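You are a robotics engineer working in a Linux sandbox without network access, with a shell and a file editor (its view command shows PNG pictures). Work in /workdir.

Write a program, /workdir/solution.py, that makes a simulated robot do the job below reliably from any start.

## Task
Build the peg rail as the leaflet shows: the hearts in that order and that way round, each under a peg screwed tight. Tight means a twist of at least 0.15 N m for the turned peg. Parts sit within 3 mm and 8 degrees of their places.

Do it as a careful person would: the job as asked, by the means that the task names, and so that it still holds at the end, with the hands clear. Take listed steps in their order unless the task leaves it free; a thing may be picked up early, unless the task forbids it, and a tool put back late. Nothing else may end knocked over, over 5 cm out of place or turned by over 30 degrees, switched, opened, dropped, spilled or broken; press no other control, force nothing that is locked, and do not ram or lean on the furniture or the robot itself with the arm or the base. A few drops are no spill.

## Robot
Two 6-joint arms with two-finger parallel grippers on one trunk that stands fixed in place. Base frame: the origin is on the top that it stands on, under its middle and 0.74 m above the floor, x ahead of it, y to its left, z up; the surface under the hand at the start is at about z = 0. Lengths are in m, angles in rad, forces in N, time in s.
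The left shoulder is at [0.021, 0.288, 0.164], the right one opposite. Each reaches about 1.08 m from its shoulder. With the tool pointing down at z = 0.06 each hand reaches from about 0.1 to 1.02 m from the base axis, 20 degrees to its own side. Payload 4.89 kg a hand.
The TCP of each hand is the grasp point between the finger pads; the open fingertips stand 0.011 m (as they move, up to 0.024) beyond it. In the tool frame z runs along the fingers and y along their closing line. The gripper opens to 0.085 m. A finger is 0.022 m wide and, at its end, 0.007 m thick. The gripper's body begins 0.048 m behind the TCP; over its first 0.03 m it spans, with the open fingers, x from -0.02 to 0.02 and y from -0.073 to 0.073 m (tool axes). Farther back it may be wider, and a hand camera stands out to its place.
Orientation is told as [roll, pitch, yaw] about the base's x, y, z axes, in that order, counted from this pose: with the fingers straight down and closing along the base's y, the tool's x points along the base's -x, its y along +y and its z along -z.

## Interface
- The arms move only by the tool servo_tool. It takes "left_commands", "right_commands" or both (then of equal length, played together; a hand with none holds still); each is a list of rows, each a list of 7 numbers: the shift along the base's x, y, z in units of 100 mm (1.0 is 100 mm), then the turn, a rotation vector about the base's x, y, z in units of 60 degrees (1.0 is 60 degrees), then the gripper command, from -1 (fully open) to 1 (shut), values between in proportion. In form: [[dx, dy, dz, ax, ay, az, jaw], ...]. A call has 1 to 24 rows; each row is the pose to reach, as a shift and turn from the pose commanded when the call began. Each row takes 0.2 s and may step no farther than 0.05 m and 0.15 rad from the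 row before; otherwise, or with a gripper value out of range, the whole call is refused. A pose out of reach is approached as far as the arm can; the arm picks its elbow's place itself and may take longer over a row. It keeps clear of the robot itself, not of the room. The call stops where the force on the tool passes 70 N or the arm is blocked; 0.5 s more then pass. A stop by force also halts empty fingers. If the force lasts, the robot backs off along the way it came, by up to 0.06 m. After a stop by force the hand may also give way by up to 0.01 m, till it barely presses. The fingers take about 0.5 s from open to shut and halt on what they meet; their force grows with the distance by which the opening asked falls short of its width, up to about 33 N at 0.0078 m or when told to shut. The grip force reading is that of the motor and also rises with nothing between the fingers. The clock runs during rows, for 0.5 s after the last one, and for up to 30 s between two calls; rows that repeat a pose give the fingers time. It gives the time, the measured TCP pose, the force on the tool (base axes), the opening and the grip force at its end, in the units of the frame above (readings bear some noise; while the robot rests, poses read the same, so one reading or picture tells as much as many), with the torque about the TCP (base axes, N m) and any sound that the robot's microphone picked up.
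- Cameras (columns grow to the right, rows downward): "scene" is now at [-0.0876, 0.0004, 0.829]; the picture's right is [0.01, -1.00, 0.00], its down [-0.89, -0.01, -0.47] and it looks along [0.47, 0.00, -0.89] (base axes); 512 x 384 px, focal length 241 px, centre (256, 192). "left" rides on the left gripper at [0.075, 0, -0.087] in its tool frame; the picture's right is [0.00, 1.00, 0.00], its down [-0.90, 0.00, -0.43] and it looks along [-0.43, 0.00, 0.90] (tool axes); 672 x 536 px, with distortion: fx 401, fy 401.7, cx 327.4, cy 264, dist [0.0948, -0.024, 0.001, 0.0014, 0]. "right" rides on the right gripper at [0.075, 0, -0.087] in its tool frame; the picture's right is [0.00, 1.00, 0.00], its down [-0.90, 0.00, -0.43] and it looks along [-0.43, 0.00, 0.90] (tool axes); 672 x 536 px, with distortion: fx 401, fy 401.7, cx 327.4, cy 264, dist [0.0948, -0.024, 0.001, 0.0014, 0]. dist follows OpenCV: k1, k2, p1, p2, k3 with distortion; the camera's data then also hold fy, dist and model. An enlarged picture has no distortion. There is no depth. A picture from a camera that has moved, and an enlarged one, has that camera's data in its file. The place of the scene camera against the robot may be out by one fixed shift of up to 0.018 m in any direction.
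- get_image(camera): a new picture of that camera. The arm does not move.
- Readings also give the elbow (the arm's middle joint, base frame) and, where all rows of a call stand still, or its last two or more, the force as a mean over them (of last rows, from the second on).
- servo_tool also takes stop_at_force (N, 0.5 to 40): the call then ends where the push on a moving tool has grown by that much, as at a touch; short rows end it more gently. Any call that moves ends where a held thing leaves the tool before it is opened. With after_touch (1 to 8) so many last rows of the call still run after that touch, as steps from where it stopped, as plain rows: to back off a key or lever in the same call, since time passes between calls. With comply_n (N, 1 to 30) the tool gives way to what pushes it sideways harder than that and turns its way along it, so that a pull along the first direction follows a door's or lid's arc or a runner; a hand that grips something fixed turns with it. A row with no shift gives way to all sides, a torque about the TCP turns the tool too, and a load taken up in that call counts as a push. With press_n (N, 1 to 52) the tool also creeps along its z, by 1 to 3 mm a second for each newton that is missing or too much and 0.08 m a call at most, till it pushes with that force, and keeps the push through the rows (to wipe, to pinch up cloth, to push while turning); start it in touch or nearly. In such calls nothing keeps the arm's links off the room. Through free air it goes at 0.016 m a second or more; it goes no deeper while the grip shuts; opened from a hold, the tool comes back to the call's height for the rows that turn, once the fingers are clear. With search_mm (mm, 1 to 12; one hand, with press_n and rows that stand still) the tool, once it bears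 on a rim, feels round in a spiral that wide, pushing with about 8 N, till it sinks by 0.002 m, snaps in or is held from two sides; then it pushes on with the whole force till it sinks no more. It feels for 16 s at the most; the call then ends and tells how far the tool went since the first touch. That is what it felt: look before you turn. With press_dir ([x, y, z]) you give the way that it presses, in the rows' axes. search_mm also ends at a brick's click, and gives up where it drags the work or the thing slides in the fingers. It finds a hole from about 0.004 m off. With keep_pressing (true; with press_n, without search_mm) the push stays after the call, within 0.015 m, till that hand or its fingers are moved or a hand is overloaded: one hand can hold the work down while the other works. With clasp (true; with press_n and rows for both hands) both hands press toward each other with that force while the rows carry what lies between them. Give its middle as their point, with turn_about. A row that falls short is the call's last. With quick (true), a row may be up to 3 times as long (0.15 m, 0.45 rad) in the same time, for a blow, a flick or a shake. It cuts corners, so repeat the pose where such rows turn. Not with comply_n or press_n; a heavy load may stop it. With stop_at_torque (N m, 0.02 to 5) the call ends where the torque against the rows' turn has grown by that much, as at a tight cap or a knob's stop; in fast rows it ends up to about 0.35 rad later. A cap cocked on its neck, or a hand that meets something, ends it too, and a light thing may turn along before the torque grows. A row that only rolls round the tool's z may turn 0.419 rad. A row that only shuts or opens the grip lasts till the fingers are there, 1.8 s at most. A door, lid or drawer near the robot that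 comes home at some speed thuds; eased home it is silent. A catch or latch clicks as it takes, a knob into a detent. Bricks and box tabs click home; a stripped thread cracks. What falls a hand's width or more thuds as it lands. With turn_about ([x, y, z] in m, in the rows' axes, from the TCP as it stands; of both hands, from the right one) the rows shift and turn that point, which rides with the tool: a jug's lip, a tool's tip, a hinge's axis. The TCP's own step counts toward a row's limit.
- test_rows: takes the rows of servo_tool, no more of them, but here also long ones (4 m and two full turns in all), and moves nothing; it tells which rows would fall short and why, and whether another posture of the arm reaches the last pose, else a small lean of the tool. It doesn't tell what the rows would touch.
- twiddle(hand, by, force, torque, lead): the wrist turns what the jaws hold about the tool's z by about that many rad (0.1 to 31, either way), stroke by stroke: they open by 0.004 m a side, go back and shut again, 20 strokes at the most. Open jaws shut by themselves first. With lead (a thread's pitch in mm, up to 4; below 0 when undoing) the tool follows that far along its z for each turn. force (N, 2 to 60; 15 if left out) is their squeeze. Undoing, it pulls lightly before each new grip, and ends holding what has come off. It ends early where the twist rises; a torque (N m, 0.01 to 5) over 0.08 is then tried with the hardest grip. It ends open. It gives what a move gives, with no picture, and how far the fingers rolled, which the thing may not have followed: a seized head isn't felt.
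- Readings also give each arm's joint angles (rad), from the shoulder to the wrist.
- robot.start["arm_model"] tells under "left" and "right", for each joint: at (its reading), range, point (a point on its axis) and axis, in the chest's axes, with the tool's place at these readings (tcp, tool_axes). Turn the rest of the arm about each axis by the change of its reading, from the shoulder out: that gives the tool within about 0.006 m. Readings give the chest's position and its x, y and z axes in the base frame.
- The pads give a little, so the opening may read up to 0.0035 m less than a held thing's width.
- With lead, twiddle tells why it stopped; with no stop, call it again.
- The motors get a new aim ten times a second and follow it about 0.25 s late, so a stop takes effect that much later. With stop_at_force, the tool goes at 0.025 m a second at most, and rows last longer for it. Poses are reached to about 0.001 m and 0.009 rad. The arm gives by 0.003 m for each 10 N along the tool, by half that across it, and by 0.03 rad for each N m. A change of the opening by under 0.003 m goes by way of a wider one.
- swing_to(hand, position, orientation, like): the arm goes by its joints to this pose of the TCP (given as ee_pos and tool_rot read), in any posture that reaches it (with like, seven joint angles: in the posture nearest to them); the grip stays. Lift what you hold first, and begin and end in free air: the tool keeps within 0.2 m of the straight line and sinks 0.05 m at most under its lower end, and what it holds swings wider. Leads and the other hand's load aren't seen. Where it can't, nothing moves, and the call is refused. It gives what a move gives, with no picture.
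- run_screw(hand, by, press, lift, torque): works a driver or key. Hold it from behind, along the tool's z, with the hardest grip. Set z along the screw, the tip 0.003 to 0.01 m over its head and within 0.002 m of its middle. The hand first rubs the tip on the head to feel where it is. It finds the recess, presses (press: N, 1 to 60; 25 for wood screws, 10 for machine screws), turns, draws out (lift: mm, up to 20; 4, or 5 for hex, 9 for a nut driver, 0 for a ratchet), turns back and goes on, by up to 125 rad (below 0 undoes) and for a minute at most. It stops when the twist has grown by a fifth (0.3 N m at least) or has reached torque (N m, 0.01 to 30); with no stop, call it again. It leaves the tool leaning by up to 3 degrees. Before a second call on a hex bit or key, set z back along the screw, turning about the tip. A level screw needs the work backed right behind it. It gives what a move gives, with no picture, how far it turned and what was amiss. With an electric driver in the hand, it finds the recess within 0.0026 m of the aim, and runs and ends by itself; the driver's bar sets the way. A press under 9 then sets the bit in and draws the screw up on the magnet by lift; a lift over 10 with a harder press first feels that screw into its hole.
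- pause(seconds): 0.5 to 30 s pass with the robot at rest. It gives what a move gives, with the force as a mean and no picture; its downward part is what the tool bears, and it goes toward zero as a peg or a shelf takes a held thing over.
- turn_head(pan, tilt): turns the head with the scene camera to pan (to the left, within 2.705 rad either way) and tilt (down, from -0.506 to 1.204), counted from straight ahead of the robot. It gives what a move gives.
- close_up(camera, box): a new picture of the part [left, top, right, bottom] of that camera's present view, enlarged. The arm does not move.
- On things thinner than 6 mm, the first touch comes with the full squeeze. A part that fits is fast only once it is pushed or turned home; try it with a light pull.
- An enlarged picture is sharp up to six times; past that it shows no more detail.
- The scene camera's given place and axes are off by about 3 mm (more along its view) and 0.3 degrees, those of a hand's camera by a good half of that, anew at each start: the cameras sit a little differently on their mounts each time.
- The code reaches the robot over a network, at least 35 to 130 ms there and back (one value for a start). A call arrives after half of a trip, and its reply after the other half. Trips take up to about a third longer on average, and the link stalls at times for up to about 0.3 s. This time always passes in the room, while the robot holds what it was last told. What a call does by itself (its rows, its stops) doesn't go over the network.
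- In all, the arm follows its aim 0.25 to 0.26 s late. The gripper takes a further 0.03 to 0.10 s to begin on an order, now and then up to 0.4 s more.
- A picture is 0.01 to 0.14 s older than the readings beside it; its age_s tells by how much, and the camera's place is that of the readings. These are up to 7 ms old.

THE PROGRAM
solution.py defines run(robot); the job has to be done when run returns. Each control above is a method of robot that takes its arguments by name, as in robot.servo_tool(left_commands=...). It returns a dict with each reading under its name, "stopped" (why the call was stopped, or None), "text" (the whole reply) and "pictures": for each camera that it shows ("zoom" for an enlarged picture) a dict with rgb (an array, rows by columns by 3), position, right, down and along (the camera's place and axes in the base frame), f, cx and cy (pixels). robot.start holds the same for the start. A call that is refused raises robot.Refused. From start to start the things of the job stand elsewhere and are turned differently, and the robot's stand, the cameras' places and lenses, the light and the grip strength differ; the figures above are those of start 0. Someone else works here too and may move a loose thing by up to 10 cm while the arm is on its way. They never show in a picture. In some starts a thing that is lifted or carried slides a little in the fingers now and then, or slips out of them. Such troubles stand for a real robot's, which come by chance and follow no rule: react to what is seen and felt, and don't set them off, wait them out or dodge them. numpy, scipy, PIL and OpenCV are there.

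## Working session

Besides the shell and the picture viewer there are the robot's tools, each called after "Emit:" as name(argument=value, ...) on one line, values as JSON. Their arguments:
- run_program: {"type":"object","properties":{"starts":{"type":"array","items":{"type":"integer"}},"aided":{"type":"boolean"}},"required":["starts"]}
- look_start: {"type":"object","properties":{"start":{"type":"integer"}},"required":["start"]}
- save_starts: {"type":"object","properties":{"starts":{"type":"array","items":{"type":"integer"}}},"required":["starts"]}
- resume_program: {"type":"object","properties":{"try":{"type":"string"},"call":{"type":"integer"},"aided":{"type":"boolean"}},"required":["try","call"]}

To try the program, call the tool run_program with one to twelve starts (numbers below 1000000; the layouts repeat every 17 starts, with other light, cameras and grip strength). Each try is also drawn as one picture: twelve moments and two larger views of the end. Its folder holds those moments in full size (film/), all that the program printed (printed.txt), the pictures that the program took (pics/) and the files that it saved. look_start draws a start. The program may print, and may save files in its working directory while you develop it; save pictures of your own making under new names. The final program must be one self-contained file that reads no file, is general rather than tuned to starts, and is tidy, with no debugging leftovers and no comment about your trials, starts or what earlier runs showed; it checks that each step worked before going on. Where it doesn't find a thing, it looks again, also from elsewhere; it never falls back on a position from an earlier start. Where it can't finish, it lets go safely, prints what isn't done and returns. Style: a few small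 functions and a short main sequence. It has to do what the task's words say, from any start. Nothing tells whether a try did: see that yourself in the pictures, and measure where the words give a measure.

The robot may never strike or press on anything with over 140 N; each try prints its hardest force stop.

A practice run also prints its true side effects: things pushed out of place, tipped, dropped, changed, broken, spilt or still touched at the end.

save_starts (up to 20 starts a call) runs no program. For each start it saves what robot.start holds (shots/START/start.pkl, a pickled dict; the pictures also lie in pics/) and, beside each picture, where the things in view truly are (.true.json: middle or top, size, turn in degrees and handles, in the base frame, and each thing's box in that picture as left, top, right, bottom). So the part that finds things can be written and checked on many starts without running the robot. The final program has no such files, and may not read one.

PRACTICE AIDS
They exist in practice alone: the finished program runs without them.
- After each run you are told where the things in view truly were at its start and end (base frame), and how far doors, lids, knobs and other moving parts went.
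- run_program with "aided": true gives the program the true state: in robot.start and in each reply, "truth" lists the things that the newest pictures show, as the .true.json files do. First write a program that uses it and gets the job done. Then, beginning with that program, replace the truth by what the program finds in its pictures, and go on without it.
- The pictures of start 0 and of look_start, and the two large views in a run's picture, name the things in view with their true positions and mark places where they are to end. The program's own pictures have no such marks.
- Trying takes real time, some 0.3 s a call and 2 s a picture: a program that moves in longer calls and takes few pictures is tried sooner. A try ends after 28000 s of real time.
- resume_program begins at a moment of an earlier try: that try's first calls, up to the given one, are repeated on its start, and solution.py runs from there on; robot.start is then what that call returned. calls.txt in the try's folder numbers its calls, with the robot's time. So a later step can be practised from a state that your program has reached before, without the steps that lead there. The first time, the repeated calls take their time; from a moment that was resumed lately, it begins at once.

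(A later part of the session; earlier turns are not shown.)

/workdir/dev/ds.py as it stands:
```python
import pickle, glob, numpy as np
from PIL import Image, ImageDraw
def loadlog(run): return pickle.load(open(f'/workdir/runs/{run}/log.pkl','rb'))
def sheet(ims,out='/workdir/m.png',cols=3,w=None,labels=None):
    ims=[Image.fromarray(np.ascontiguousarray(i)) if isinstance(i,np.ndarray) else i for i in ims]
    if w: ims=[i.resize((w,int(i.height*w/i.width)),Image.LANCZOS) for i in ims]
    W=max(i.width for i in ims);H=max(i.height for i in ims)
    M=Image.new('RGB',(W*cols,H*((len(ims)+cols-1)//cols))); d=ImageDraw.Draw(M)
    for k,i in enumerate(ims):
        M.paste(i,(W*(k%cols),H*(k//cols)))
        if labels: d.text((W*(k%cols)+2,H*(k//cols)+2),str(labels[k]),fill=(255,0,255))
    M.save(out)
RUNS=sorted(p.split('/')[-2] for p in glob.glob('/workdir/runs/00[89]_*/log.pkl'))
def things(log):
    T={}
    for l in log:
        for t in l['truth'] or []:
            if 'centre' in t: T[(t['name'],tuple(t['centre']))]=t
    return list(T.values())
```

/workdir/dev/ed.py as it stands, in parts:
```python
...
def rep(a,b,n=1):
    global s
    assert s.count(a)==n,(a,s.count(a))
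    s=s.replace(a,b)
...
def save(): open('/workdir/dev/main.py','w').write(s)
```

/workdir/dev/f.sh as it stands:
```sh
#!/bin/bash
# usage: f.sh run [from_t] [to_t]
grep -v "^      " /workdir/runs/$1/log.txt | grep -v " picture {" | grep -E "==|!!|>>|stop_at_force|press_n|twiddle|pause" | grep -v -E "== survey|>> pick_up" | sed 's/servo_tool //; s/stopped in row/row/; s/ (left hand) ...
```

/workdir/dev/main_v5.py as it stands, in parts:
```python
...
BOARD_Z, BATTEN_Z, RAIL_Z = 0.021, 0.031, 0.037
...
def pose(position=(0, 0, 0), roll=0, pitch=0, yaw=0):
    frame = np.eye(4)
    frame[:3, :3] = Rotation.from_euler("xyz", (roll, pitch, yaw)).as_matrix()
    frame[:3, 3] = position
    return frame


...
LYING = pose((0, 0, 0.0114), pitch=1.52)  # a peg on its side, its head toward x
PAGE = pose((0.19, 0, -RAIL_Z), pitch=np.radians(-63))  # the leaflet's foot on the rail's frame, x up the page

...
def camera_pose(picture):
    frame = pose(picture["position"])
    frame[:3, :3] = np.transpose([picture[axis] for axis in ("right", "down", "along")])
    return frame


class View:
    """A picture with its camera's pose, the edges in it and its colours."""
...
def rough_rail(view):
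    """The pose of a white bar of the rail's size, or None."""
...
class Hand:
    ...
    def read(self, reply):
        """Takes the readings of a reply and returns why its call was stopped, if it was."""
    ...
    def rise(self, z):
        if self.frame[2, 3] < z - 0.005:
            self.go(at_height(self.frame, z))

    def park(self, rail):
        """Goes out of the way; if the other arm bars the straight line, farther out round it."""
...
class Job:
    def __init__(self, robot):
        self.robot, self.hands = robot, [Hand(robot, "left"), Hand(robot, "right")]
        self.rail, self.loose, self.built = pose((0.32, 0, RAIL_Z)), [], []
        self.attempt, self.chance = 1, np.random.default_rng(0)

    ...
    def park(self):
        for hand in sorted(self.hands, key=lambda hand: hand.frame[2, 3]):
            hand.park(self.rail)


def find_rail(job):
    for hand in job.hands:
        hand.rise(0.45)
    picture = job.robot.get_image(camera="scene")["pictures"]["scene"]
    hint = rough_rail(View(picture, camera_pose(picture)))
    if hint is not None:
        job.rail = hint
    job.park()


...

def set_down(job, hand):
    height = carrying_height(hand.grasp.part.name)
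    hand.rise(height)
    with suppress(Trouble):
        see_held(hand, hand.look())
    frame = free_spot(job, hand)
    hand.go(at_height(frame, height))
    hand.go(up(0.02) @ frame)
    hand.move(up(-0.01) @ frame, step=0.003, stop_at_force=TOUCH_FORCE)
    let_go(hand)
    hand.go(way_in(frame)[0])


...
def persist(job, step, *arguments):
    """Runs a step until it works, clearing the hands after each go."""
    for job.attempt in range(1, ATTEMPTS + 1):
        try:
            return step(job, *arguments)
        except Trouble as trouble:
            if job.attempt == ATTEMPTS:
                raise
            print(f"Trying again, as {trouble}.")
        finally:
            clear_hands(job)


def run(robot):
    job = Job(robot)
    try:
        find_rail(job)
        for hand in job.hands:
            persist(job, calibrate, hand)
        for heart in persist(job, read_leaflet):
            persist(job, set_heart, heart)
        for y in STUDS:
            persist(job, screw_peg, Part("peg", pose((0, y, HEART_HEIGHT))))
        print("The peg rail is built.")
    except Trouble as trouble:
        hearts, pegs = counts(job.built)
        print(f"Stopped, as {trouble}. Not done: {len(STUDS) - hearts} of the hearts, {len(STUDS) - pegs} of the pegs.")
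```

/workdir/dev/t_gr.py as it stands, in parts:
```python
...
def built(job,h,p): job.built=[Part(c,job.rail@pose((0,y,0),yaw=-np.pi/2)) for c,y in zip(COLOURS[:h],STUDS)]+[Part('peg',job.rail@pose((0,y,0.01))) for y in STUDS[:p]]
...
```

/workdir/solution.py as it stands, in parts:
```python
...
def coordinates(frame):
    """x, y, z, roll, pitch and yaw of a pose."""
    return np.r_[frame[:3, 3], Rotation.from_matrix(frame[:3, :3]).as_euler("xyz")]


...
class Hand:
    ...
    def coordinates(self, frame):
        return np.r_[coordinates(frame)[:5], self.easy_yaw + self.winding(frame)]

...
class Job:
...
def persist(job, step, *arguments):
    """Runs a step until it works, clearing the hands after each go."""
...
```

```bash
cd /workdir; dev/f.sh 026_start38 130 260; echo; dev/f.sh 026_start39 505 600; echo ...; dev/f.sh 026_start39 930 1100; cat dev/dbg.py
```

```text
[ 134.9] == choose_grasp right teal 0.0443 at [403.95 -25.8 44.66 0. 0. 124.79] held [ 0.95 5.78 -23.65 0. 0. -136. ] tests 8 (0.4s)
[ 149.5] == look_closely teal [396.11 -27.71 21. 0. 0. -11.51] change [-2.55 0.61 0. ] 0.005 (0.1s)
[ 153.7] #76 right 4 {'saf': 5} [402. -25.7 44.6] [ -0.11 -0.11 124.68] F [0.5, 0.7, 0.7] w 0.0556 
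[ 161.6] !! lower_onto_stud the right hand was stopped: row 18: the held thing left the tool
[ 161.6] !! set_heart the right hand was stopped: row 18: the held thing left the tool
[ 168.8] >> set_heart
[ 214.9] == choose_grasp left teal 0.0443 at [127.97 84.57 23.65 0. 0. 52.62] held [ -0.95 -5.78 -23.65 0. 0. 44. ] tests 15 (0.4s)
[ 223.2] == look_closely teal [131.42 80.24 0. 0. 0. 96.48] change [-0.57 -0.07 0. ] 0.002 (0.1s)
[ 227.5] #114 left 4 {'saf': 5} [127.2 84.3 24.2] [ 0. -0.17 52.6 ] F [-0.4, 0.9, -0.4] w 0.0553 
[ 240.4] == held [ 2.8 -5.7 -24.27 -0.24 0.22 42.74] change [ 3.45 0.16 -0.1 ] [-0.04 0.17 -1.14] agree 0.8
[ 242.0] == held [ 2.61 -5.7 -24.05 -0.09 0.51 42.67] change [-0.18 -0. 0.22] [-0.09 0.31 -0.08] agree 0.78
[ 246.2] #124 left 16 {'saf': 5} [316.4 69.8 66.6] [ 0.29 -0.11 -132.12] F [-0.7, 0.3, -0.2] w 0.0443 row 11: TOUCH
[ 246.2] == lower_onto_stud 5.53 rail [310.61 34.34 37. 0. 0. 0.47] (0.4s)
[ 248.4] #125 left 8 {'press_n': 5, 'press_dir': [0, 0, -1]} [316.4 69.9 60.9] [ 0.4 -0.06 -132.01] F [-0.31, 0.43, 2.87] w 0.0443 
[ 249.6] #126 pause left {'seconds': 0.6} [316.4 69.9 60.9] [ 0.4 -0.06 -132.01] F [-0.76, 0.73, 6.25] w 0.0443 
[ 253.2] == check_seated teal [310.56 71.95 37. 0. 0. -89.44] (0.1s)

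[ 512.5] == choose_grasp left peg 0.027 at [270.62 258.28 77.6 3.09 -0.13 -29.85] held [ 0. 0. -55.77 0. 0. 30. ] tests 23 (0.4s)
[ 521.4] == look_closely peg [270.77 259.29 20.82 -0.04 0.13 1.92] change [-1.46 -1.54 -1.09] 0.046 (0.1s)
[ 525.9] #219 left 4 {'saf': 5} [271.8 259.7 76.8] [ 0.11 0. -28.3 ] F [-0.3, -0.1, -0.3] w 0.0454 
[ 529.4] >> start_thread
[ 530.5] #223 pause left {'seconds': 0.6} [272.1 260.4 175. ] [ -0.11 0.29 -27.9 ] F [0.08, -0.07, 0.02] w 0.0265 
[ 533.1] !! lower_onto_stud the left hand was stopped: row 11: the held thing left the tool
[ 533.1] !! start_thread the left hand was stopped: row 11: the held thing left the tool
[ 533.1] !! screw_peg the left hand was stopped: row 11: the held thing left the tool
[ 539.2] >> screw_peg
[ 552.2] == choose_grasp right peg 0.027 at [ 406.31 -274.36 76.77 0. 0. 29.84] held [ 0. 0. -55.77 0. 0. -30. ] tests 26 (0.3s)
[ 560.2] == look_closely peg [ 405.96 -274.02 21. 0. 0. -0.15] change [-0.35 0.34 0. ] 0.0 (0.5s)
[ 564.8] #242 right 4 {'saf': 5} [ 405.9 -273.1 77.6] [-0.11 0.11 29.68] F [0.6, -0.3, -0.7] w 0.0454 
[ 568.3] >> start_thread
[ 569.5] #246 pause right {'seconds': 0.6} [ 406.7 -272.7 174.8] [-0.11 0.11 29.68] F [0.14, -0.16, 0.11] w 0.0265 
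[ 576.4] == held [ -0.55 0.13 -59.66 0.15 -0.15 -30.83] change [-0.26 0.85 -3.06] [-0.06 -0.09 -1. ] agree 0.48
[ 578.0] == held [ -0.84 0.13 -59.62 -0.04 0.15 -31.1 ] change [-0.3 0. 0.04] [-0.01 0.36 -0.27] agree 0.49
[ 581.3] #253 right 11 {'saf': 5} [309.2 72.3 113.8] [ 0.11 -0.23 167.53] F [0.6, -0.8, 0.3] w 0.0265 row 7: TOUCH
[ 581.3] == lower_onto_stud 17.18 rail [309.93 35.2 37. 0. 0. -0.2 ] (0.4s)
[ 586.3] #254 right 22 {'press_n': 5, 'press_dir': [0, 0, -1]} [310.1 72.4 113.3] [0. 0.11 1.38] F [-1.1, -1.0, 5.7] w 0.0265 
[ 589.4] #255 right 13 {'press_n': 5, 'press_dir': [0, 0, -1]} [309.7 72. 112.9] [ -0.23 -0.29 -96.2 ] F [-1.9, -1.7, 6.1] w 0.0265 
[ 590.6] #256 pause right {'seconds': 0.6} [309.7 72.1 112.9] [ -0.23 -0.29 -96.31] F [-0.97, -1.35, 5.62] w 0.0265 
[ 594.0] #259 pause right {'seconds': 0.6} [309.7 72. 115. ] [ -0.23 -0.23 -96.2 ] F [-0.25, -0.12, -2.93] w 0.0265 
[ 596.2] >> tighten
...
[ 933.7] #309 twiddle left {'by': 31, 'force': 20, 'torque': 0.25, 'lead': 1.25} [309.2 -2.3 102.8] [ 0.29 -0.97 -58.38] F [0.03, 0.14, -0.18] w 0.039 the twist at the wrist rose to the torque asked f
[ 936.2] == check_seated peg [309.52 -2.57 47. 0. 0. 0.48] (0.1s)
[ 942.1] >> screw_peg
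[ 955.1] == choose_grasp NONE (0.0s)
[ 955.1] == choose_grasp left peg 0.027 at [222.03 248.08 52.05 0. 2.91 -9.69] held [ 43.3 -0. -17.48 -180. 90. 0. ] tests 39 (0.4s)
[ 963.6] == look_closely peg [263.37 241.24 32.4 0. 87.09 171.1 ] change [-0.41 0.29 0. ] 0.014 (0.1s)
[ 968.0] #336 left 4 {'saf': 5} [220.9 246.6 52.5] [-0.11 2.86 -9. ] F [-0.5, 0.5, -0.7] w 0.0454 
[ 971.7] !! screw_peg the peg part has to be moved first
[ 971.7] >> set_down
[ 971.7] == held [ 45.15 0.28 -18.5 18.44 89.48 -161.6 ] change [ 1.41 -1.1 -0.56] [-0.27 0.45 -0.14] agree 0.57
[ 971.7] == free_spot [429.95 -1.34 52.79 0.17 2.42 90.04] part [429.59 43. 32.4 0. 87.09 -90. ] (0.0s)
[ 981.8] #344 left 17 {'saf': 5} [430.1 -1.6 52.4] [ 0. 2.29 90.01] F [0.1, -0.2, 1.1] w 0.0262 row 12: TOUCH
[ 989.7] >> screw_peg
[1002.6] == choose_grasp NONE (0.0s)
[1002.6] == choose_grasp right peg 0.027 at [431.24 -12.75 47.57 0. -42.09 91.27] held [ 30.62 0. -48.09 0. 45. 180. ] tests 43 (0.1s)
[1014.8] == look_closely peg [430. 41.94 32.4 0. 87.09 -89.76] change [-0.02 -0.26 0. ] 0.018 (0.1s)
[1019.1] #363 right 4 {'saf': 5} [431.2 -13.5 48.2] [ -0.06 -42.28 90.41] F [-0.3, 0.2, -0.2] w 0.0451 
[1022.8] !! screw_peg the peg part has to be moved first
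[1022.8] >> set_down
[1022.8] == held [ 28.6 -0.02 -54.46 0.22 38.6 179.97] change [-1.86 -0.87 -5.54] [-0.1 6.21 -0.05] agree 0.52
[1022.8] == free_spot [429.68 4.66 81.4 0.3 38.6 90.21] part [429.46 -6.97 21. 0. 0. -90. ] (0.0s)
[1031.9] #371 right 17 {'saf': 5} [429.7 4.6 79.7] [ 0.17 38.62 90.3 ] F [-0.2, 0.5, 0.1] w 0.0262 row 13: TOUCH
[1041.7] >> screw_peg
[1054.7] == choose_grasp right peg 0.027 at [429.27 -2.15 76.77 0. 0. 59.7 ] held [ 0. -0. -55.77 0. 0. -60. ] tests 47 (0.2s)
[1062.6] == look_closely peg [429.36 -2.69 21. 0. 0. -0.7 ] change [ 0.08 -0.54 0. ] 0.007 (0.1s)
[1066.9] #390 right 4 {'saf': 5} [430.5 -2.4 76.5] [ 0. -0.17 59.47] F [0.3, -0.1, -0.7] w 0.0453 
[1071.4] >> start_thread
[1072.5] #394 pause right {'seconds': 0.6} [430.7 -0.6 175.8] [ 0. -0.17 59.47] F [0.14, -0.09, -0.47] w 0.0266 
[1078.3] == held [ -0.89 0.26 -55.71 -0.01 0.47 -60.05] change [ 0.11 -0.57 -0.42] [0.41 0.07 0.12] agree 0.53
[1079.9] == held [ -1.17 0.2 -55.74 -0.01 0.37 -60.01] change [-0.28 -0.06 -0.03] [-0.1 -0.05 0.05] agree 0.51
[1083.1] #401 right 11 {'saf': 5} [309.1 -78.1 109.7] [ -0.17 -0.11 166.1 ] F [0.5, 0.8, 0.2] w 0.0266 row 6: TOUCH
[1083.1] == lower_onto_stud 16.96 rail [309.71 34.51 37. 0. 0. 0.19] (0.5s)
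[1088.1] #402 right 22 {'press_n': 5, 'press_dir': [0, 0, -1]} [311.1 -78. 109. ] [-0.4 -0.11 0.4 ] F [-1.9, 2.1, 6.1] w 0.0266 
[1091.2] #403 right 13 {'press_n': 5, 'press_dir': [0, 0, -1]} [310.7 -78.8 108.7] [ -0.4 -0.11 -97.17] F [-1.8, 2.1, 2.8] w 0.0266 
[1092.4] #404 pause right {'seconds': 0.6} [310.7 -78.8 108.7] [ -0.4 -0.11 -97.17] F [-1.87, 2.54, 2.96] w 0.0266 
[1095.8] #407 pause right {'seconds': 0.6} [309.6 -78.6 109.4] [ -0.29 -0.11 -97.12] F [0.8, 2.34, -3.85] w 0.0266 
[1098.4] >> tighten
import json, pickle, glob, sys
from PIL import Image
from ds import sheet
from main import *
np.set_printoptions(precision=2,suppress=True,linewidth=200)
def pic(run,n):
    d=glob.glob(f'/workdir/runs/{run}*')[0]
    ns=[int(l.split('#')[1].split()[0]) for l in open(d+'/log.txt') if ' picture {' in l]
    p=[p for p in sorted(glob.glob(d+'/pics/*.png'),key=lambda p:int(p.split('/')[-1].split('_')[0])) if '/000_' not in p][ns.index(n)]
    d=json.load(open(p[:-4]+'.json')); d['rgb']=np.array(Image.open(p).convert('RGB')); return d
def rec(run): return pickle.load(open(glob.glob(f'/workdir/runs/{run}*/rec.pkl')[0],'rb'))
def draw(view,shape,frame,img,s=1,o=(0,0),col=(255,0,255)):
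    P,T=visible_edges(shape,carry(np.linalg.inv(frame),view.frame[:3,3]))
    a=(view.project(carry(frame,P-T/2))+.5-o)*s-.5; b=(view.project(carry(frame,P+T/2))+.5-o)*s-.5
    for p,q in zip(a,b): cv2.line(img,tuple((p*16).astype(int).tolist()),tuple((q*16).astype(int).tolist()),col,1,cv2.LINE_AA,4)
def C(f): c=coordinates(f); return np.r_[c[:3]*1e3,np.degrees(c[3:])]
def heldview(run,r):
    return View(pic(run,r['pic']),r['mount'],r['white'])
def view(run,n):
    m=pickle.load(open(glob.glob(f'/workdir/runs/{run}*/views.pkl')[0],'rb'))[n]; return View(pic(run,n),m['frame'],m['white'])
def crop(v,shapes=(),box=(187,170,467,450),s=2):
    im=cv2.resize(v.rgb[box[1]:box[3],box[0]:box[2]],None,fx=s,fy=s,interpolation=cv2.INTER_CUBIC)
    im=np.clip(im*(240/np.percentile(im,99)),0,255).astype(np.uint8)
    for sh,fr in shapes: draw(v,sh,fr,im,s,box[:2],(0,255,0))
    return im
if __name__=='__main__':
    ims=[];lab=[]
    for r in rec(sys.argv[1])[int(sys.argv[2]):int(sys.argv[3])]:
        v=heldview(sys.argv[1],r); ims.append(crop(v,[(shape_of(r['name']),r.get('after',r['before']))])); lab.append(r['pic'])
    sheet(ims,cols=3,labels=lab)
```

```bash
cd /workdir/dev; cat ed.py; python - <<'EOF'
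exec(open('ed.py').read())
rep('''        self.rail, self.loose, self.built = pose((0.32, 0, RAIL_Z)), [], []
''','''        self.rail, self.loose, self.built = None, [], []
''')
rep('''def find_rail(job):
    for hand in job.hands:
        hand.rise(0.45)
    picture = job.robot.get_image(camera="scene")["pictures"]["scene"]
    hint = rough_rail(View(picture, camera_pose(picture)))
    if hint is not None:
        job.rail = hint
    job.park()
''','''def aim_search(job):
    """Sets where the hands begin to look for the rail: where the head's camera shows it, else straight ahead."""
    for hand in job.hands:
        hand.rise(0.45)
    picture = job.robot.get_image(camera="scene")["pictures"]["scene"]
    hint = rough_rail(View(picture, camera_pose(picture)))
    job.rail = AHEAD if hint is None else hint
    job.park()
''')
rep('''        find_rail(job)
''','''        aim_search(job)
''')
rep('''PAGE = pose((0.19, 0, -RAIL_Z)''','''AHEAD = pose((0.35, 0, RAIL_Z))  # the middle of the space in front of the robot
PAGE = pose((0.19, 0, -RAIL_Z)''')
rep('''                set_down(job, hand)
            except Trouble as trouble:''','''                set_down(job, hand)
            except (Trouble, job.robot.Refused) as trouble:''')
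rep('''            return step(job, *arguments)
        except Trouble as trouble:''','''            return step(job, *arguments)
        except (Trouble, job.robot.Refused) as trouble:''')
rep('''        print("The peg rail is built.")
    except Trouble as trouble:''','''        print("The peg rail is built.")
    except (Trouble, robot.Refused) as trouble:''')
save()
EOF
diff main_v5.py main.py; awk 'length>120' main.py; python -m pyflakes main.py 2>&1 | head; python - <<'EOF'
import ast,re
src=open('/workdir/dev/main.py').read(); t=ast.parse(src)
names=[n.name for n in ast.walk(t) if isinstance(n,(ast.FunctionDef,ast.ClassDef))]+[x.id for n in t.body if isinstance(n,ast.Assign) for tt in n.targets for x in ast.walk(tt) if isinstance(x,ast.Name)]
print([n for n in names if len(re.findall(r'\b'+n+r'\b',src))<2])
print(sorted([(n.end_lineno-n.lineno+1,n.name) for n in ast.walk(t) if isinstance(n,ast.FunctionDef)])[-6:])
EOF
```

```text
s=open('/workdir/dev/main.py').read()
def rep(a,b,n=1):
    global s
    assert s.count(a)==n,(a,s.count(a))
    s=s.replace(a,b)
def between(a,b,new):
    global s
    i=s.index(a); j=s.index(b,i); s=s[:i]+new+s[j:]
def save(): open('/workdir/dev/main.py','w').write(s)
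141a142
> AHEAD = pose((0.35, 0, RAIL_Z))  # the middle of the space in front of the robot
688c689
<         self.rail, self.loose, self.built = pose((0.32, 0, RAIL_Z)), [], []
---
>         self.rail, self.loose, self.built = None, [], []
702c703,704
< def find_rail(job):
---
> def aim_search(job):
>     """Sets where the hands begin to look for the rail: where the head's camera shows it, else straight ahead."""
707,708c709
<     if hint is not None:
<         job.rail = hint
---
>     job.rail = AHEAD if hint is None else hint
1022c1023
<             except Trouble as trouble:
---
>             except (Trouble, job.robot.Refused) as trouble:
1036c1037
<         except Trouble as trouble:
---
>         except (Trouble, job.robot.Refused) as trouble:
1047c1048
<         find_rail(job)
---
>         aim_search(job)
1055c1056
<     except Trouble as trouble:
---
>     except (Trouble, robot.Refused) as trouble:
python3.13: No module named pyflakes
['run']
[(15, 'edge_terms'), (15, 'rated_grasps'), (15, 'read_top_view'), (18, 'fit'), (20, 'calibrate'), (20, 'visible_edges')]
```

```bash
cd /workdir/dev; cp main.py main_v6.py; cat > /tmp/x5.py <<'EOF'


def run(robot):
    job = Job(robot)
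    for hand in job.hands:
        hand.rise(0.45)
    job.rail = AHEAD
    job.park()
    for hand in job.hands:
        persist(job, calibrate, hand)
    print(np.round(coordinates(job.rail), 4), [(p.name, round(coordinates(p.frame)[5], 2)) for p in persist(job, read_leaflet)])
EOF
cat main.py /tmp/x5.py > ../solution.py
```

```text
(no output)
```

Emit:
run_program(starts=[31,41])

```text
start 31: the program ran to its end; ended at 72 s after 31 calls; force stops 0; side effects: none; picture: runs/029_start31/film.png
truly, at the start (base frame, m): red rail heart middle [0.221, -0.273, 0.026], turned -177.0 degrees; teal rail heart middle [0.382, 0.038, 0.026], turned 86.0 degrees; yellow rail heart middle [0.412, -0.085, 0.026], turned 35.0 degrees; purple rail heart middle [0.227, -0.009, 0.026], turned 64.0 degrees; turned peg middle [0.276, 0.272, 0.048], turned -164.0 degrees; turned peg middle [0.376, 0.115, 0.048], turned -86.0 degrees; turned peg middle [0.438, -0.19, 0.048], turned -115.0 degrees; turned peg middle [0.237, -0.193, 0.048], turned 138.0 degrees; peg rail leaflet middle [0.597, -0.065, 0.133], turned -90.0 degrees; rail jig board middle [0.35, -0.065, 0.016], turned -90.0 degrees; white rail middle [0.31, -0.065, 0.038], turned -90.0 degrees
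truly, at the end (base frame, m): red rail heart middle [0.221, -0.273, 0.026], turned -177.0 degrees; teal rail heart middle [0.382, 0.038, 0.026], turned 86.0 degrees; yellow rail heart middle [0.412, -0.085, 0.026], turned 35.0 degrees; purple rail heart middle [0.227, -0.009, 0.026], turned 64.0 degrees; turned peg middle [0.276, 0.272, 0.048], turned -164.0 degrees; turned peg middle [0.376, 0.115, 0.048], turned -86.0 degrees; turned peg middle [0.438, -0.19, 0.048], turned -115.0 degrees; turned peg middle [0.237, -0.193, 0.048], turned 138.0 degrees; art brush middle [0.632, 0.484, 0.126], turned -152.0 degrees; art brush middle [0.643, 0.477, 0.125], turned -155.0 degrees; art brush middle [0.632, 0.502, 0.126], turned 159.0 degrees
[ 0.3098 -0.0649  0.037   0.      0.      0.0006] [('red', np.float64(-1.57)), ('teal', np.float64(-1.57)), ('yellow', np.float64(-1.57)), ('purple', np.float64(-1.57))]

start 41: the program ran to its end; ended at 70 s after 31 calls; force stops 0; side effects: none; picture: runs/029_start41/film.png
truly, at the start (base frame, m): red rail heart middle [0.253, -0.172, 0.026], turned 73.0 degrees; teal rail heart middle [0.401, 0.038, 0.026], turned 124.0 degrees; yellow rail heart middle [0.403, 0.196, 0.026], turned 90.0 degrees; purple rail heart middle [0.333, 0.41, 0.026], turned -138.0 degrees; turned peg middle [0.389, 0.3, 0.048], turned 174.0 degrees; turned peg middle [0.375, -0.21, 0.048], turned 42.0 degrees; turned peg middle [0.338, -0.071, 0.048], turned 94.0 degrees; art brush middle [0.643, 0.676, 0.125], turned -155.0 degrees; peg rail leaflet middle [0.597, 0.135, 0.133], turned -90.0 degrees; tea towel middle [0.357, -0.35, 0.021], its own corners [[0.47, -0.261, 0.014], [0.467, -0.347, 0.01], [0.261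, -0.443, 0.001], [0.388, -0.309, 0.046]], 21% lying open; tall glass middle [0.652, 0.694, 0.075], turned 110.0 degrees; thread spool middle [0.66, -0.415, 0.022], turned 90.0 degrees; blue sock middle [0.349, 0.595, 0.004], its own corners (two of the hem, then the upper outer ends) [[0.208, 0.632, 0.005], [0.341, 0.529, 0.005], [0.501, 0.602, 0.006], [0.474, 0.652, 0.007]], the middle of its top edge [0.321, 0.6, 0.001], 100% lying open
truly, at the end (base frame, m): red rail heart middle [0.253, -0.172, 0.026], turned 73.0 degrees; teal rail heart middle [0.401, 0.038, 0.026], turned 124.0 degrees; yellow rail heart middle [0.403, 0.196, 0.026], turned 90.0 degrees; purple rail heart middle [0.333, 0.41, 0.026], turned -138.0 degrees; turned peg middle [0.389, 0.3, 0.048], turned 174.0 degrees; turned peg middle [0.375, -0.21, 0.048], turned 42.0 degrees; turned peg middle [0.338, -0.071, 0.048], turned 94.0 degrees
[ 0.3097  0.135   0.037   0.      0.     -0.0011] [('red', np.float64(-1.57)), ('teal', np.float64(-1.57)), ('yellow', np.float64(-1.57)), ('purple', np.float64(-1.57))]
```

```bash
cd /workdir; cp dev/main.py solution.py; md5sum solution.py
```

```text
cbaa6617ad2a06d95b6257feca725121  solution.py
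```

Emit:
run_program(starts=[61,62,63,64,65,66,67,68,69,70,71,72])

```text
start 61: the program ran to its end; ended at 1133 s after 348 calls; force stops 0; side effects: none; picture: runs/030_start61/film.png
truly, at the start (base frame, m): red rail heart middle [0.419, -0.161, 0.026], turned -49.0 degrees; teal rail heart middle [0.45, 0.037, 0.026], turned -6.0 degrees; purple rail heart middle [0.342, 0.158, 0.026], turned 58.0 degrees; turned peg middle [0.354, 0.241, 0.048], turned -49.0 degrees; turned peg middle [0.236, 0.141, 0.048], turned 140.0 degrees; turned peg middle [0.443, -0.088, 0.048], turned 163.0 degrees; turned peg middle [0.362, -0.382, 0.048], turned -134.0 degrees; peg rail leaflet middle [0.597, -0.065, 0.133], turned -90.0 degrees; thread spool middle [0.66, -0.615, 0.022], turned 90.0 degrees; tea towel middle [0.357, -0.55, 0.021], its own corners [[0.471, -0.461, 0.014], [0.468, -0.547, 0.01], [0.261, -0.643, 0.001], [0.388, -0.509, 0.046]], 21% lying open; rail jig board middle [0.35, -0.065, 0.016], turned -90.0 degrees; white rail middle [0.31, -0.065, 0.038], turned -90.0 degrees; art brush middle [0.643, 0.477, 0.125], turned -155.0 degrees
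truly, at the end (base frame, m): red rail heart middle [0.31, 0.047, 0.042], turned -90.0 degrees; teal rail heart middle [0.309, -0.028, 0.042], turned -90.0 degrees; yellow rail heart middle [0.31, -0.103, 0.042], turned -90.0 degrees; purple rail heart middle [0.309, -0.178, 0.042], turned -90.0 degrees; turned peg middle [0.31, -0.103, 0.074], turned 126.0 degrees; turned peg middle [0.31, -0.028, 0.074], turned -86.0 degrees; turned peg middle [0.31, 0.047, 0.074], turned -44.0 degrees; turned peg middle [0.309, -0.178, 0.074], turned -43.0 degrees; art brush middle [0.632, 0.484, 0.126], turned -152.0 degrees; art brush middle [0.643, 0.477, 0.125], turned -155.0 degrees; art brush middle [0.632, 0.502, 0.126], turned 159.0 degrees; art brush middle [0.639, 0.511, 0.126], turned 128.0 degrees
Trying again, as the left hand was stopped: stopped in row 4 (left hand): the force on the tool changed by as much as was asked; the commanded pose now lies on the row's line, as far along as the tool got.
The peg rail is built.

start 62: the program ran to its end; ended at 1120 s after 340 calls; force stops 0; side effects: none; picture: runs/030_start62/film.png
truly, at the start (base frame, m): red rail heart middle [0.223, 0.103, 0.026], turned 60.0 degrees; teal rail heart middle [0.346, 0.389, 0.026], turned 1.0 degrees; yellow rail heart middle [0.419, 0.1, 0.026], turned -172.0 degrees; purple rail heart middle [0.266, 0.383, 0.026], turned -52.0 degrees; turned peg middle [0.415, 0.194, 0.048], turned -107.0 degrees; turned peg middle [0.229, 0.178, 0.048], turned -52.0 degrees; turned peg middle [0.438, -0.199, 0.048], turned -148.0 degrees; turned peg middle [0.317, -0.078, 0.048], turned 31.0 degrees; peg rail leaflet middle [0.597, 0.135, 0.133], turned -90.0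 degrees; thread spool middle [0.66, -0.415, 0.022], turned 90.0 degrees; white rail middle [0.31, 0.135, 0.038], turned -90.0 degrees; rail jig board middle [0.35, 0.135, 0.016], turned -90.0 degrees; tea towel middle [0.357, -0.35, 0.021], its own corners [[0.47, -0.261, 0.014], [0.467, -0.347, 0.01], [0.261, -0.443, 0.001], [0.388, -0.309, 0.046]], 21% lying open
truly, at the end (base frame, m): red rail heart middle [0.309, 0.248, 0.042], turned -90.0 degrees; teal rail heart middle [0.309, 0.173, 0.042], turned -90.0 degrees; yellow rail heart middle [0.309, 0.098, 0.042], turned -90.0 degrees; purple rail heart middle [0.309, 0.023, 0.042], turned -90.0 degrees; turned peg middle [0.31, 0.023, 0.074], turned 118.0 degrees; turned peg middle [0.31, 0.098, 0.074], turned 149.0 degrees; turned peg middle [0.31, 0.173, 0.074], turned -60.0 degrees; turned peg middle [0.31, 0.248, 0.074], turned 149.0 degrees; art brush middle [0.633, 0.684, 0.126], turned -152.0 degrees; art brush middle [0.643, 0.676, 0.125], turned -155.0 degrees
The peg rail is built.

start 63: the program ran to its end; ended at 1165 s after 348 calls; force stops 0; side effects: none; picture: runs/030_start63/film.png
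truly, at the start (base frame, m): red rail heart middle [0.228, 0.084, 0.026], turned -1.0 degrees; teal rail heart middle [0.315, 0.283, 0.026], turned 177.0 degrees; yellow rail heart middle [0.233, -0.028, 0.026], turned 3.0 degrees; purple rail heart middle [0.416, 0.073, 0.026], turned -164.0 degrees; turned peg middle [0.432, 0.163, 0.048], turned 91.0 degrees; turned peg middle [0.244, 0.229, 0.048], turned -114.0 degrees; turned peg middle [0.351, -0.158, 0.048], turned 146.0 degrees; turned peg middle [0.24, -0.089, 0.048], turned 156.0 degrees; peg rail leaflet middle [0.597, 0.035, 0.133], turned -90.0 degrees; rail jig board middle [0.35, 0.035, 0.016], turned -90.0 degrees; art brush middle [0.643, 0.576, 0.125], turned -155.0 degrees; white rail middle [0.31, 0.035, 0.038], turned -90.0 degrees; art brush middle [0.633, 0.584, 0.126], turned -152.0 degrees; art brush middle [0.632, 0.602, 0.126], turned 159.0 degrees; blue sock middle [0.349, 0.495, 0.004], its own corners (two of the hem, then the upper outer ends) [[0.208, 0.532, 0.005], [0.341, 0.429, 0.005], [0.501, 0.502, 0.006], [0.474, 0.552, 0.007]], the middle of its top edge [0.321, 0.5, 0.001], 100% lying open; tea towel middle [0.357, -0.45, 0.021], its own corners [[0.47, -0.361, 0.014], [0.467, -0.447, 0.01], [0.261, -0.543, 0.001], [0.388, -0.409, 0.046]], 21% lying open
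truly, at the end (base frame, m): red rail heart middle [0.31, 0.147, 0.042], turned -91.0 degrees; teal rail heart middle [0.31, 0.072, 0.042], turned -91.0 degrees; yellow rail heart middle [0.309, -0.003, 0.042], turned -90.0 degrees; purple rail heart middle [0.309, -0.078, 0.042], turned -90.0 degrees; turned peg middle [0.31, -0.003, 0.074], turned -157.0 degrees; turned peg middle [0.309, -0.078, 0.074], turned 29.0 degrees; turned peg middle [0.31, 0.072, 0.074], turned -92.0 degrees; turned peg middle [0.311, 0.147, 0.074], turned -141.0 degrees; art brush middle [0.633, 0.584, 0.126], turned -152.0 degrees; art brush middle [0.643, 0.576, 0.125], turned -155.0 degrees; art brush middle [0.632, 0.602, 0.126], turned 159.0 degrees
Trying again, as the fingers did not close on the yellow part.
The peg rail is built.

start 64: the program ran to its end; ended at 1087 s after 344 calls; force stops 0; side effects: none; picture: runs/030_start64/film.png
truly, at the start (base frame, m): red rail heart middle [0.391, -0.301, 0.026], turned 35.0 degrees; teal rail heart middle [0.439, 0.062, 0.026], turned -62.0 degrees; yellow rail heart middle [0.444, -0.071, 0.026], turned -116.0 degrees; purple rail heart middle [0.228, 0.315, 0.026], turned -126.0 degrees; turned peg middle [0.368, 0.356, 0.048], turned 154.0 degrees; turned peg middle [0.417, 0.168, 0.048], turned -31.0 degrees; turned peg middle [0.252, -0.21, 0.048], turned 74.0 degrees; turned peg middle [0.458, -0.268, 0.048], turned -169.0 degrees; peg rail leaflet middle [0.597, 0.035, 0.133], turned -90.0 degrees; tea towel middle [0.357, -0.45, 0.021], its own corners [[0.471, -0.361, 0.014], [0.468, -0.447, 0.01], [0.261, -0.543, 0.001], [0.388, -0.409, 0.046]], 21% lying open; rail jig board middle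 [0.35, 0.035, 0.016], turned -90.0 degrees; thread spool middle [0.66, -0.515, 0.022], turned 90.0 degrees; white rail middle [0.31, 0.035, 0.038], turned -90.0 degrees
truly, at the end (base frame, m): red rail heart middle [0.309, 0.147, 0.042], turned -89.0 degrees; teal rail heart middle [0.309, 0.072, 0.042], turned -90.0 degrees; yellow rail heart middle [0.31, -0.003, 0.042], turned -89.0 degrees; purple rail heart middle [0.31, -0.077, 0.042], turned -90.0 degrees; turned peg middle [0.31, -0.078, 0.074], turned 171.0 degrees; turned peg middle [0.309, 0.147, 0.074], turned 80.0 degrees; turned peg middle [0.31, 0.072, 0.074], turned -136.0 degrees; turned peg middle [0.31, -0.003, 0.074], turned -43.0 degrees; art brush middle [0.632, 0.584, 0.126], turned -152.0 degrees; art brush middle [0.643, 0.577, 0.125], turned -155.0 degrees; art brush middle [0.632, 0.602, 0.126], turned 159.0 degrees
The peg rail is built.

start 65: the program ran to its end; ended at 1103 s after 344 calls; force stops 0; side effects: none; picture: runs/030_start65/film.png
truly, at the start (base frame, m): red rail heart middle [0.221, -0.273, 0.026], turned -177.0 degrees; teal rail heart middle [0.382, 0.038, 0.026], turned 86.0 degrees; yellow rail heart middle [0.412, -0.085, 0.026], turned 35.0 degrees; purple rail heart middle [0.227, -0.009, 0.026], turned 64.0 degrees; turned peg middle [0.276, 0.272, 0.048], turned -165.0 degrees; turned peg middle [0.376, 0.115, 0.048], turned -86.0 degrees; turned peg middle [0.438, -0.19, 0.048], turned -115.0 degrees; turned peg middle [0.237, -0.193, 0.048], turned 138.0 degrees; peg rail leaflet middle [0.597, -0.065, 0.133], turned -90.0 degrees; art brush middle [0.643, 0.476, 0.125], turned -155.0 degrees; art brush middle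 [0.633, 0.484, 0.126], turned -152.0 degrees; art brush middle [0.632, 0.502, 0.126], turned 159.0 degrees; rail jig board middle [0.35, -0.065, 0.016], turned -90.0 degrees; white rail middle [0.31, -0.065, 0.038], turned -90.0 degrees; blue sock middle [0.349, 0.395, 0.004], its own corners (two of the hem, then the upper outer ends) [[0.208, 0.432, 0.005], [0.341, 0.329, 0.005], [0.501, 0.402, 0.006], [0.474, 0.452, 0.007]], the middle of its top edge [0.321, 0.4, 0.001], 100% lying open; tea towel middle [0.357, -0.55, 0.021], its own corners [[0.47, -0.461, 0.014], [0.467, -0.547, 0.01], [0.261, -0.643, 0.001], [0.388, -0.509, 0.046]], 21% lying open
truly, at the end (base frame, m): red rail heart middle [0.309, 0.048, 0.042], turned -90.0 degrees; teal rail heart middle [0.309, -0.027, 0.042], turned -90.0 degrees; yellow rail heart middle [0.31, -0.102, 0.042], turned -90.0 degrees; purple rail heart middle [0.31, -0.177, 0.042], turned -90.0 degrees; turned peg middle [0.31, -0.177, 0.074], turned 37.0 degrees; turned peg middle [0.309, 0.048, 0.074], turned 58.0 degrees; turned peg middle [0.31, -0.027, 0.074], turned 12.0 degrees; turned peg middle [0.31, -0.102, 0.074], turned -129.0 degrees; art brush middle [0.633, 0.484, 0.126], turned -152.0 degrees; art brush middle [0.643, 0.476, 0.125], turned -155.0 degrees; art brush middle [0.632, 0.502, 0.126], turned 159.0 degrees
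The peg rail is built.

start 66: the program ran to its end; ended at 1347 s after 457 calls; force stops 0; side effects: none; picture: runs/030_start66/film.png
truly, at the start (base frame, m): red rail heart middle [0.256, -0.216, 0.026], turned 61.0 degrees; teal rail heart middle [0.433, -0.061, 0.026], turned 114.0 degrees; yellow rail heart middle [0.403, -0.303, 0.026], turned 110.0 degrees; purple rail heart middle [0.346, 0.315, 0.026], turned -146.0 degrees; turned peg middle [0.223, 0.234, 0.048], turned 40.0 degrees; turned peg middle [0.421, 0.105, 0.048], turned 135.0 degrees; turned peg middle [0.387, 0.0, 0.048], turned 167.0 degrees; turned peg middle [0.408, -0.177, 0.048], turned 30.0 degrees; peg rail leaflet middle [0.597, 0.035, 0.133], turned -90.0 degrees; thread spool middle [0.66, -0.515, 0.022], turned 90.0 degrees; rail jig board middle [0.35, 0.035, 0.016], turned -90.0 degrees; tea towel middle [0.357, -0.45, 0.021], its own corners [[0.471, -0.361, 0.014], [0.468, -0.447, 0.01], [0.261, -0.543, 0.001], [0.388, -0.409, 0.046]], 21% lying open; white rail middle [0.31, 0.035, 0.038], turned -90.0 degrees
truly, at the end (base frame, m): red rail heart middle [0.308, 0.148, 0.042], turned -90.0 degrees; teal rail heart middle [0.309, 0.073, 0.042], turned -90.0 degrees; yellow rail heart middle [0.31, -0.002, 0.042], turned -90.0 degrees; purple rail heart middle [0.31, -0.077, 0.042], turned -90.0 degrees; turned peg middle [0.31, -0.002, 0.074], turned 117.0 degrees; turned peg middle [0.309, 0.148, 0.074], turned -55.0 degrees; turned peg middle [0.31, 0.073, 0.074], turned -108.0 degrees; turned peg middle [0.311, -0.077, 0.074], turned -102.0 degrees; art brush middle [0.632, 0.584, 0.126], turned -152.0 degrees; art brush middle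 [0.632, 0.602, 0.126], turned 159.0 degrees
Trying again, as the fingers did not close on the red part.
Trying again, as the right hand was stopped: stopped in row 6 (right hand): the held thing left the tool; the commanded pose is now the measured one.
Trying again, as the right hand was stopped: stopped in row 7 (right hand): the held thing left the tool; the commanded pose is now the measured one.
Trying again, as the peg part is no longer where it was.
Trying again, as the peg part has to be moved first.
The peg rail is built.

start 67: the program ran to its end; ended at 1228 s after 372 calls; force stops 0; side effects: none; picture: runs/030_start67/film.png
truly, at the start (base frame, m): red rail heart middle [0.423, -0.285, 0.026], turned -134.0 degrees; teal rail heart middle [0.252, 0.353, 0.026], turned 174.0 degrees; yellow rail heart middle [0.4, -0.128, 0.026], turned 26.0 degrees; purple rail heart middle [0.438, 0.122, 0.026], turned -33.0 degrees; turned peg middle [0.43, 0.252, 0.048], turned -166.0 degrees; turned peg middle [0.33, 0.313, 0.048], turned 138.0 degrees; turned peg middle [0.236, -0.284, 0.048], turned -177.0 degrees; turned peg middle [0.224, -0.157, 0.048], turned 2.0 degrees; peg rail leaflet middle [0.597, 0.035, 0.133], turned -90.0 degrees; thread spool middle [0.66, -0.515, 0.022], turned 90.0 degrees; rail jig board middle [0.35, 0.035, 0.016], turned -90.0 degrees; tea towel middle [0.357, -0.45, 0.021], its own corners [[0.47, -0.361, 0.014], [0.467, -0.447, 0.01], [0.261, -0.543, 0.001], [0.388, -0.409, 0.046]], 21% lying open; white rail middle [0.31, 0.035, 0.038], turned -90.0 degrees
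truly, at the end (base frame, m): red rail heart middle [0.31, 0.147, 0.042], turned -90.0 degrees; teal rail heart middle [0.309, 0.072, 0.042], turned -91.0 degrees; yellow rail heart middle [0.309, -0.003, 0.042], turned -90.0 degrees; purple rail heart middle [0.309, -0.078, 0.042], turned -91.0 degrees; turned peg middle [0.31, 0.072, 0.074], turned -56.0 degrees; turned peg middle [0.309, -0.078, 0.074], turned -171.0 degrees; turned peg middle [0.31, -0.003, 0.074], turned 33.0 degrees; turned peg middle [0.31, 0.147, 0.074], turned 122.0 degrees; art brush middle [0.633, 0.584, 0.126], turned -152.0 degrees; art brush middle [0.643, 0.576, 0.125], turned -155.0 degrees; art brush middle [0.632, 0.602, 0.126], turned 159.0 degrees
Trying again, as the left hand was stopped: stopped in row 5 (left hand): the held thing left the tool; the commanded pose is now the measured one.
The peg rail is built.

start 68: the program ran to its end; ended at 1109 s after 330 calls; force stops 0; side effects: none; picture: runs/030_start68/film.png
truly, at the start (base frame, m): red rail heart middle [0.398, -0.017, 0.026], turned 5.0 degrees; teal rail heart middle [0.445, 0.105, 0.026], turned -42.0 degrees; yellow rail heart middle [0.222, -0.077, 0.026], turned -110.0 degrees; purple rail heart middle [0.231, 0.159, 0.026], turned 118.0 degrees; turned peg middle [0.343, 0.199, 0.048], turned 159.0 degrees; turned peg middle [0.426, -0.081, 0.048], turned 131.0 degrees; turned peg middle [0.457, -0.165, 0.048], turned -139.0 degrees; turned peg middle [0.338, -0.332, 0.048], turned 175.0 degrees; art brush middle [0.643, 0.476, 0.125], turned -155.0 degrees; art brush middle [0.633, 0.484, 0.126], turned -152.0 degrees; art brush middle [0.632, 0.502, 0.126], turned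 159.0 degrees; peg rail leaflet middle [0.597, -0.065, 0.133], turned -90.0 degrees; tall glass middle [0.652, 0.494, 0.075], turned 110.0 degrees; blue sock middle [0.349, 0.395, 0.004], its own corners (two of the hem, then the upper outer ends) [[0.208, 0.432, 0.005], [0.341, 0.329, 0.005], [0.501, 0.402, 0.006], [0.474, 0.452, 0.007]], the middle of its top edge [0.321, 0.4, 0.001], 100% lying open; rail jig board middle [0.35, -0.065, 0.016], turned -90.0 degrees; white rail middle [0.31, -0.065, 0.038], turned -90.0 degrees
truly, at the end (base frame, m): red rail heart middle [0.309, 0.047, 0.042], turned -90.0 degrees; teal rail heart middle [0.309, -0.028, 0.042], turned -90.0 degrees; yellow rail heart middle [0.309, -0.103, 0.042], turned -90.0 degrees; purple rail heart middle [0.309, -0.178, 0.042], turned -89.0 degrees; turned peg middle [0.309, -0.103, 0.074], turned -61.0 degrees; turned peg middle [0.309, 0.047, 0.074], turned -80.0 degrees; turned peg middle [0.309, -0.028, 0.074], turned -79.0 degrees; turned peg middle [0.309, -0.178, 0.074], turned -65.0 degrees; art brush middle [0.633, 0.484, 0.126], turned -152.0 degrees; art brush middle [0.643, 0.476, 0.125], turned -155.0 degrees; art brush middle [0.632, 0.502, 0.126], turned 159.0 degrees
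The peg rail is built.

start 69: the program ran to its end; ended at 1094 s after 331 calls; force stops 0; side effects: none; picture: runs/030_start69/film.png
truly, at the start (base frame, m): red rail heart middle [0.392, 0.101, 0.026], turned 102.0 degrees; teal rail heart middle [0.366, 0.301, 0.026], turned -2.0 degrees; yellow rail heart middle [0.271, -0.266, 0.026], turned 56.0 degrees; purple rail heart middle [0.247, 0.348, 0.026], turned 40.0 degrees; turned peg middle [0.295, 0.242, 0.048], turned 39.0 degrees; turned peg middle [0.414, 0.17, 0.048], turned -33.0 degrees; turned peg middle [0.412, 0.029, 0.048], turned -55.0 degrees; turned peg middle [0.402, -0.078, 0.048], turned -12.0 degrees; peg rail leaflet middle [0.597, 0.035, 0.133], turned -90.0 degrees; rail jig board middle [0.35, 0.035, 0.016], turned -90.0 degrees; white rail middle [0.31, 0.035, 0.038], turned -90.0 degrees; tea towel middle [0.357, -0.45, 0.021], its own corners [[0.47, -0.361, 0.014], [0.467, -0.447, 0.01], [0.261, -0.543, 0.001], [0.388, -0.409, 0.046]], 21% lying open
truly, at the end (base frame, m): red rail heart middle [0.31, 0.148, 0.042], turned -90.0 degrees; teal rail heart middle [0.309, 0.073, 0.042], turned -90.0 degrees; yellow rail heart middle [0.31, -0.002, 0.042], turned -90.0 degrees; purple rail heart middle [0.31, -0.077, 0.042], turned -90.0 degrees; turned peg middle [0.31, -0.077, 0.074], turned 138.0 degrees; turned peg middle [0.31, -0.002, 0.074], turned 24.0 degrees; turned peg middle [0.31, 0.073, 0.074], turned 53.0 degrees; turned peg middle [0.31, 0.148, 0.074], turned 48.0 degrees; art brush middle [0.632, 0.602, 0.126], turned 159.0 degrees
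The peg rail is built.

start 70: the program ran to its end; ended at 1171 s after 356 calls; force stops 0; side effects: none; picture: runs/030_start70/film.png
truly, at the start (base frame, m): red rail heart middle [0.439, 0.105, 0.026], turned 43.0 degrees; teal rail heart middle [0.254, 0.308, 0.026], turned 177.0 degrees; yellow rail heart middle [0.469, -0.237, 0.026], turned 46.0 degrees; purple rail heart middle [0.478, 0.364, 0.026], turned -10.0 degrees; turned peg middle [0.228, 0.185, 0.048], turned -127.0 degrees; turned peg middle [0.415, 0.022, 0.048], turned 119.0 degrees; turned peg middle [0.262, -0.267, 0.048], turned 138.0 degrees; turned peg middle [0.423, -0.127, 0.048], turned -9.0 degrees; peg rail leaflet middle [0.597, 0.035, 0.133], turned -90.0 degrees; rail jig board middle [0.35, 0.035, 0.016], turned -90.0 degrees; white rail middle [0.31, 0.035, 0.038], turned -90.0 degrees; thread spool middle [0.66, -0.515, 0.022], turned 90.0 degrees; tea towel middle [0.357, -0.45, 0.021], its own corners [[0.471, -0.361, 0.014], [0.468, -0.447, 0.01], [0.261, -0.543, 0.001], [0.388, -0.409, 0.046]], 21% lying open
truly, at the end (base frame, m): red rail heart middle [0.31, 0.148, 0.042], turned -90.0 degrees; teal rail heart middle [0.31, 0.073, 0.042], turned -90.0 degrees; yellow rail heart middle [0.31, -0.002, 0.042], turned -90.0 degrees; purple rail heart middle [0.309, -0.077, 0.042], turned -90.0 degrees; turned peg middle [0.31, -0.003, 0.074], turned 31.0 degrees; turned peg middle [0.31, 0.072, 0.074], turned -128.0 degrees; turned peg middle [0.31, -0.078, 0.074], turned -103.0 degrees; turned peg middle [0.31, 0.147, 0.074], turned 119.0 degrees; art brush middle [0.632, 0.584, 0.126], turned -152.0 degrees; art brush middle [0.632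, 0.602, 0.126], turned 159.0 degrees
The peg rail is built.

start 71: the program ran to its end; ended at 1162 s after 452 calls; force stops 0; side effects: none; picture: runs/030_start71/film.png
truly, at the start (base frame, m): red rail heart middle [0.438, -0.075, 0.026], turned -151.0 degrees; teal rail heart middle [0.403, 0.055, 0.026], turned 137.0 degrees; yellow rail heart middle [0.229, -0.306, 0.026], turned 78.0 degrees; purple rail heart middle [0.251, 0.212, 0.026], turned 172.0 degrees; turned peg middle [0.451, 0.276, 0.048], turned -98.0 degrees; turned peg middle [0.381, 0.224, 0.048], turned 114.0 degrees; turned peg middle [0.298, -0.31, 0.048], turned 17.0 degrees; turned peg middle [0.23, -0.367, 0.048], turned -20.0 degrees; peg rail leaflet middle [0.597, -0.065, 0.133], turned -90.0 degrees; tea towel middle [0.357, -0.55, 0.021], its own corners [[0.471, -0.461, 0.014], [0.468, -0.547, 0.01], [0.261, -0.643, 0.001], [0.388, -0.509, 0.046]], 21% lying open; thread spool middle [0.66, -0.615, 0.022], turned 90.0 degrees; rail jig board middle [0.35, -0.065, 0.016], turned -90.0 degrees; white rail middle [0.31, -0.065, 0.038], turned -90.0 degrees
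truly, at the end (base frame, m): red rail heart middle [0.309, 0.047, 0.042], turned -90.0 degrees; teal rail heart middle [0.309, -0.027, 0.042], turned -90.0 degrees; yellow rail heart middle [0.309, -0.103, 0.042], turned -90.0 degrees; purple rail heart middle [0.309, -0.178, 0.042], turned -90.0 degrees; turned peg middle [0.309, -0.028, 0.074], turned -79.0 degrees; turned peg middle [0.309, 0.047, 0.074], turned -167.0 degrees; turned peg middle [0.31, -0.103, 0.074], turned 103.0 degrees; turned peg middle [0.31, -0.178, 0.074], turned 9.0 degrees; art brush middle [0.632, 0.484, 0.126], turned -152.0 degrees; art brush middle [0.632, 0.502, 0.126], turned 159.0 degrees
Trying again, as the peg part has to be moved first.
The peg rail is built.

start 72: the program ran to its end; ended at 1147 s after 334 calls; force stops 0; side effects: none; picture: runs/030_start72/film.png
truly, at the start (base frame, m): red rail heart middle [0.291, -0.296, 0.026], turned -84.0 degrees; teal rail heart middle [0.396, -0.028, 0.026], turned -11.0 degrees; yellow rail heart middle [0.396, -0.126, 0.026], turned 12.0 degrees; purple rail heart middle [0.394, 0.079, 0.026], turned 124.0 degrees; turned peg middle [0.237, 0.232, 0.048], turned -53.0 degrees; turned peg middle [0.451, 0.264, 0.048], turned 12.0 degrees; turned peg middle [0.479, -0.283, 0.048], turned -152.0 degrees; turned peg middle [0.221, -0.26, 0.048], turned -153.0 degrees; peg rail leaflet middle [0.597, 0.035, 0.133], turned -90.0 degrees; rail jig board middle [0.35, 0.035, 0.016], turned -90.0 degrees; thread spool middle [0.66, -0.515, 0.022], turned 90.0 degrees; white rail middle [0.31, 0.035, 0.038], turned -90.0 degrees; tea towel middle [0.357, -0.45, 0.021], its own corners [[0.471,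 -0.361, 0.014], [0.468, -0.447, 0.01], [0.261, -0.543, 0.001], [0.388, -0.409, 0.046]], 21% lying open
truly, at the end (base frame, m): red rail heart middle [0.309, 0.148, 0.042], turned -90.0 degrees; teal rail heart middle [0.309, 0.072, 0.042], turned -90.0 degrees; yellow rail heart middle [0.309, -0.002, 0.042], turned -90.0 degrees; purple rail heart middle [0.309, -0.077, 0.042], turned -90.0 degrees; turned peg middle [0.309, 0.148, 0.074], turned -179.0 degrees; turned peg middle [0.309, 0.073, 0.074], turned 116.0 degrees; turned peg middle [0.31, -0.077, 0.074], turned 3.0 degrees; turned peg middle [0.31, -0.002, 0.074], turned -61.0 degrees; art brush middle [0.632, 0.584, 0.126], turned -152.0 degrees; art brush middle [0.643, 0.577, 0.125], turned -155.0 degrees; art brush middle [0.632, 0.602, 0.126], turned 159.0 degrees
The peg rail is built.
```

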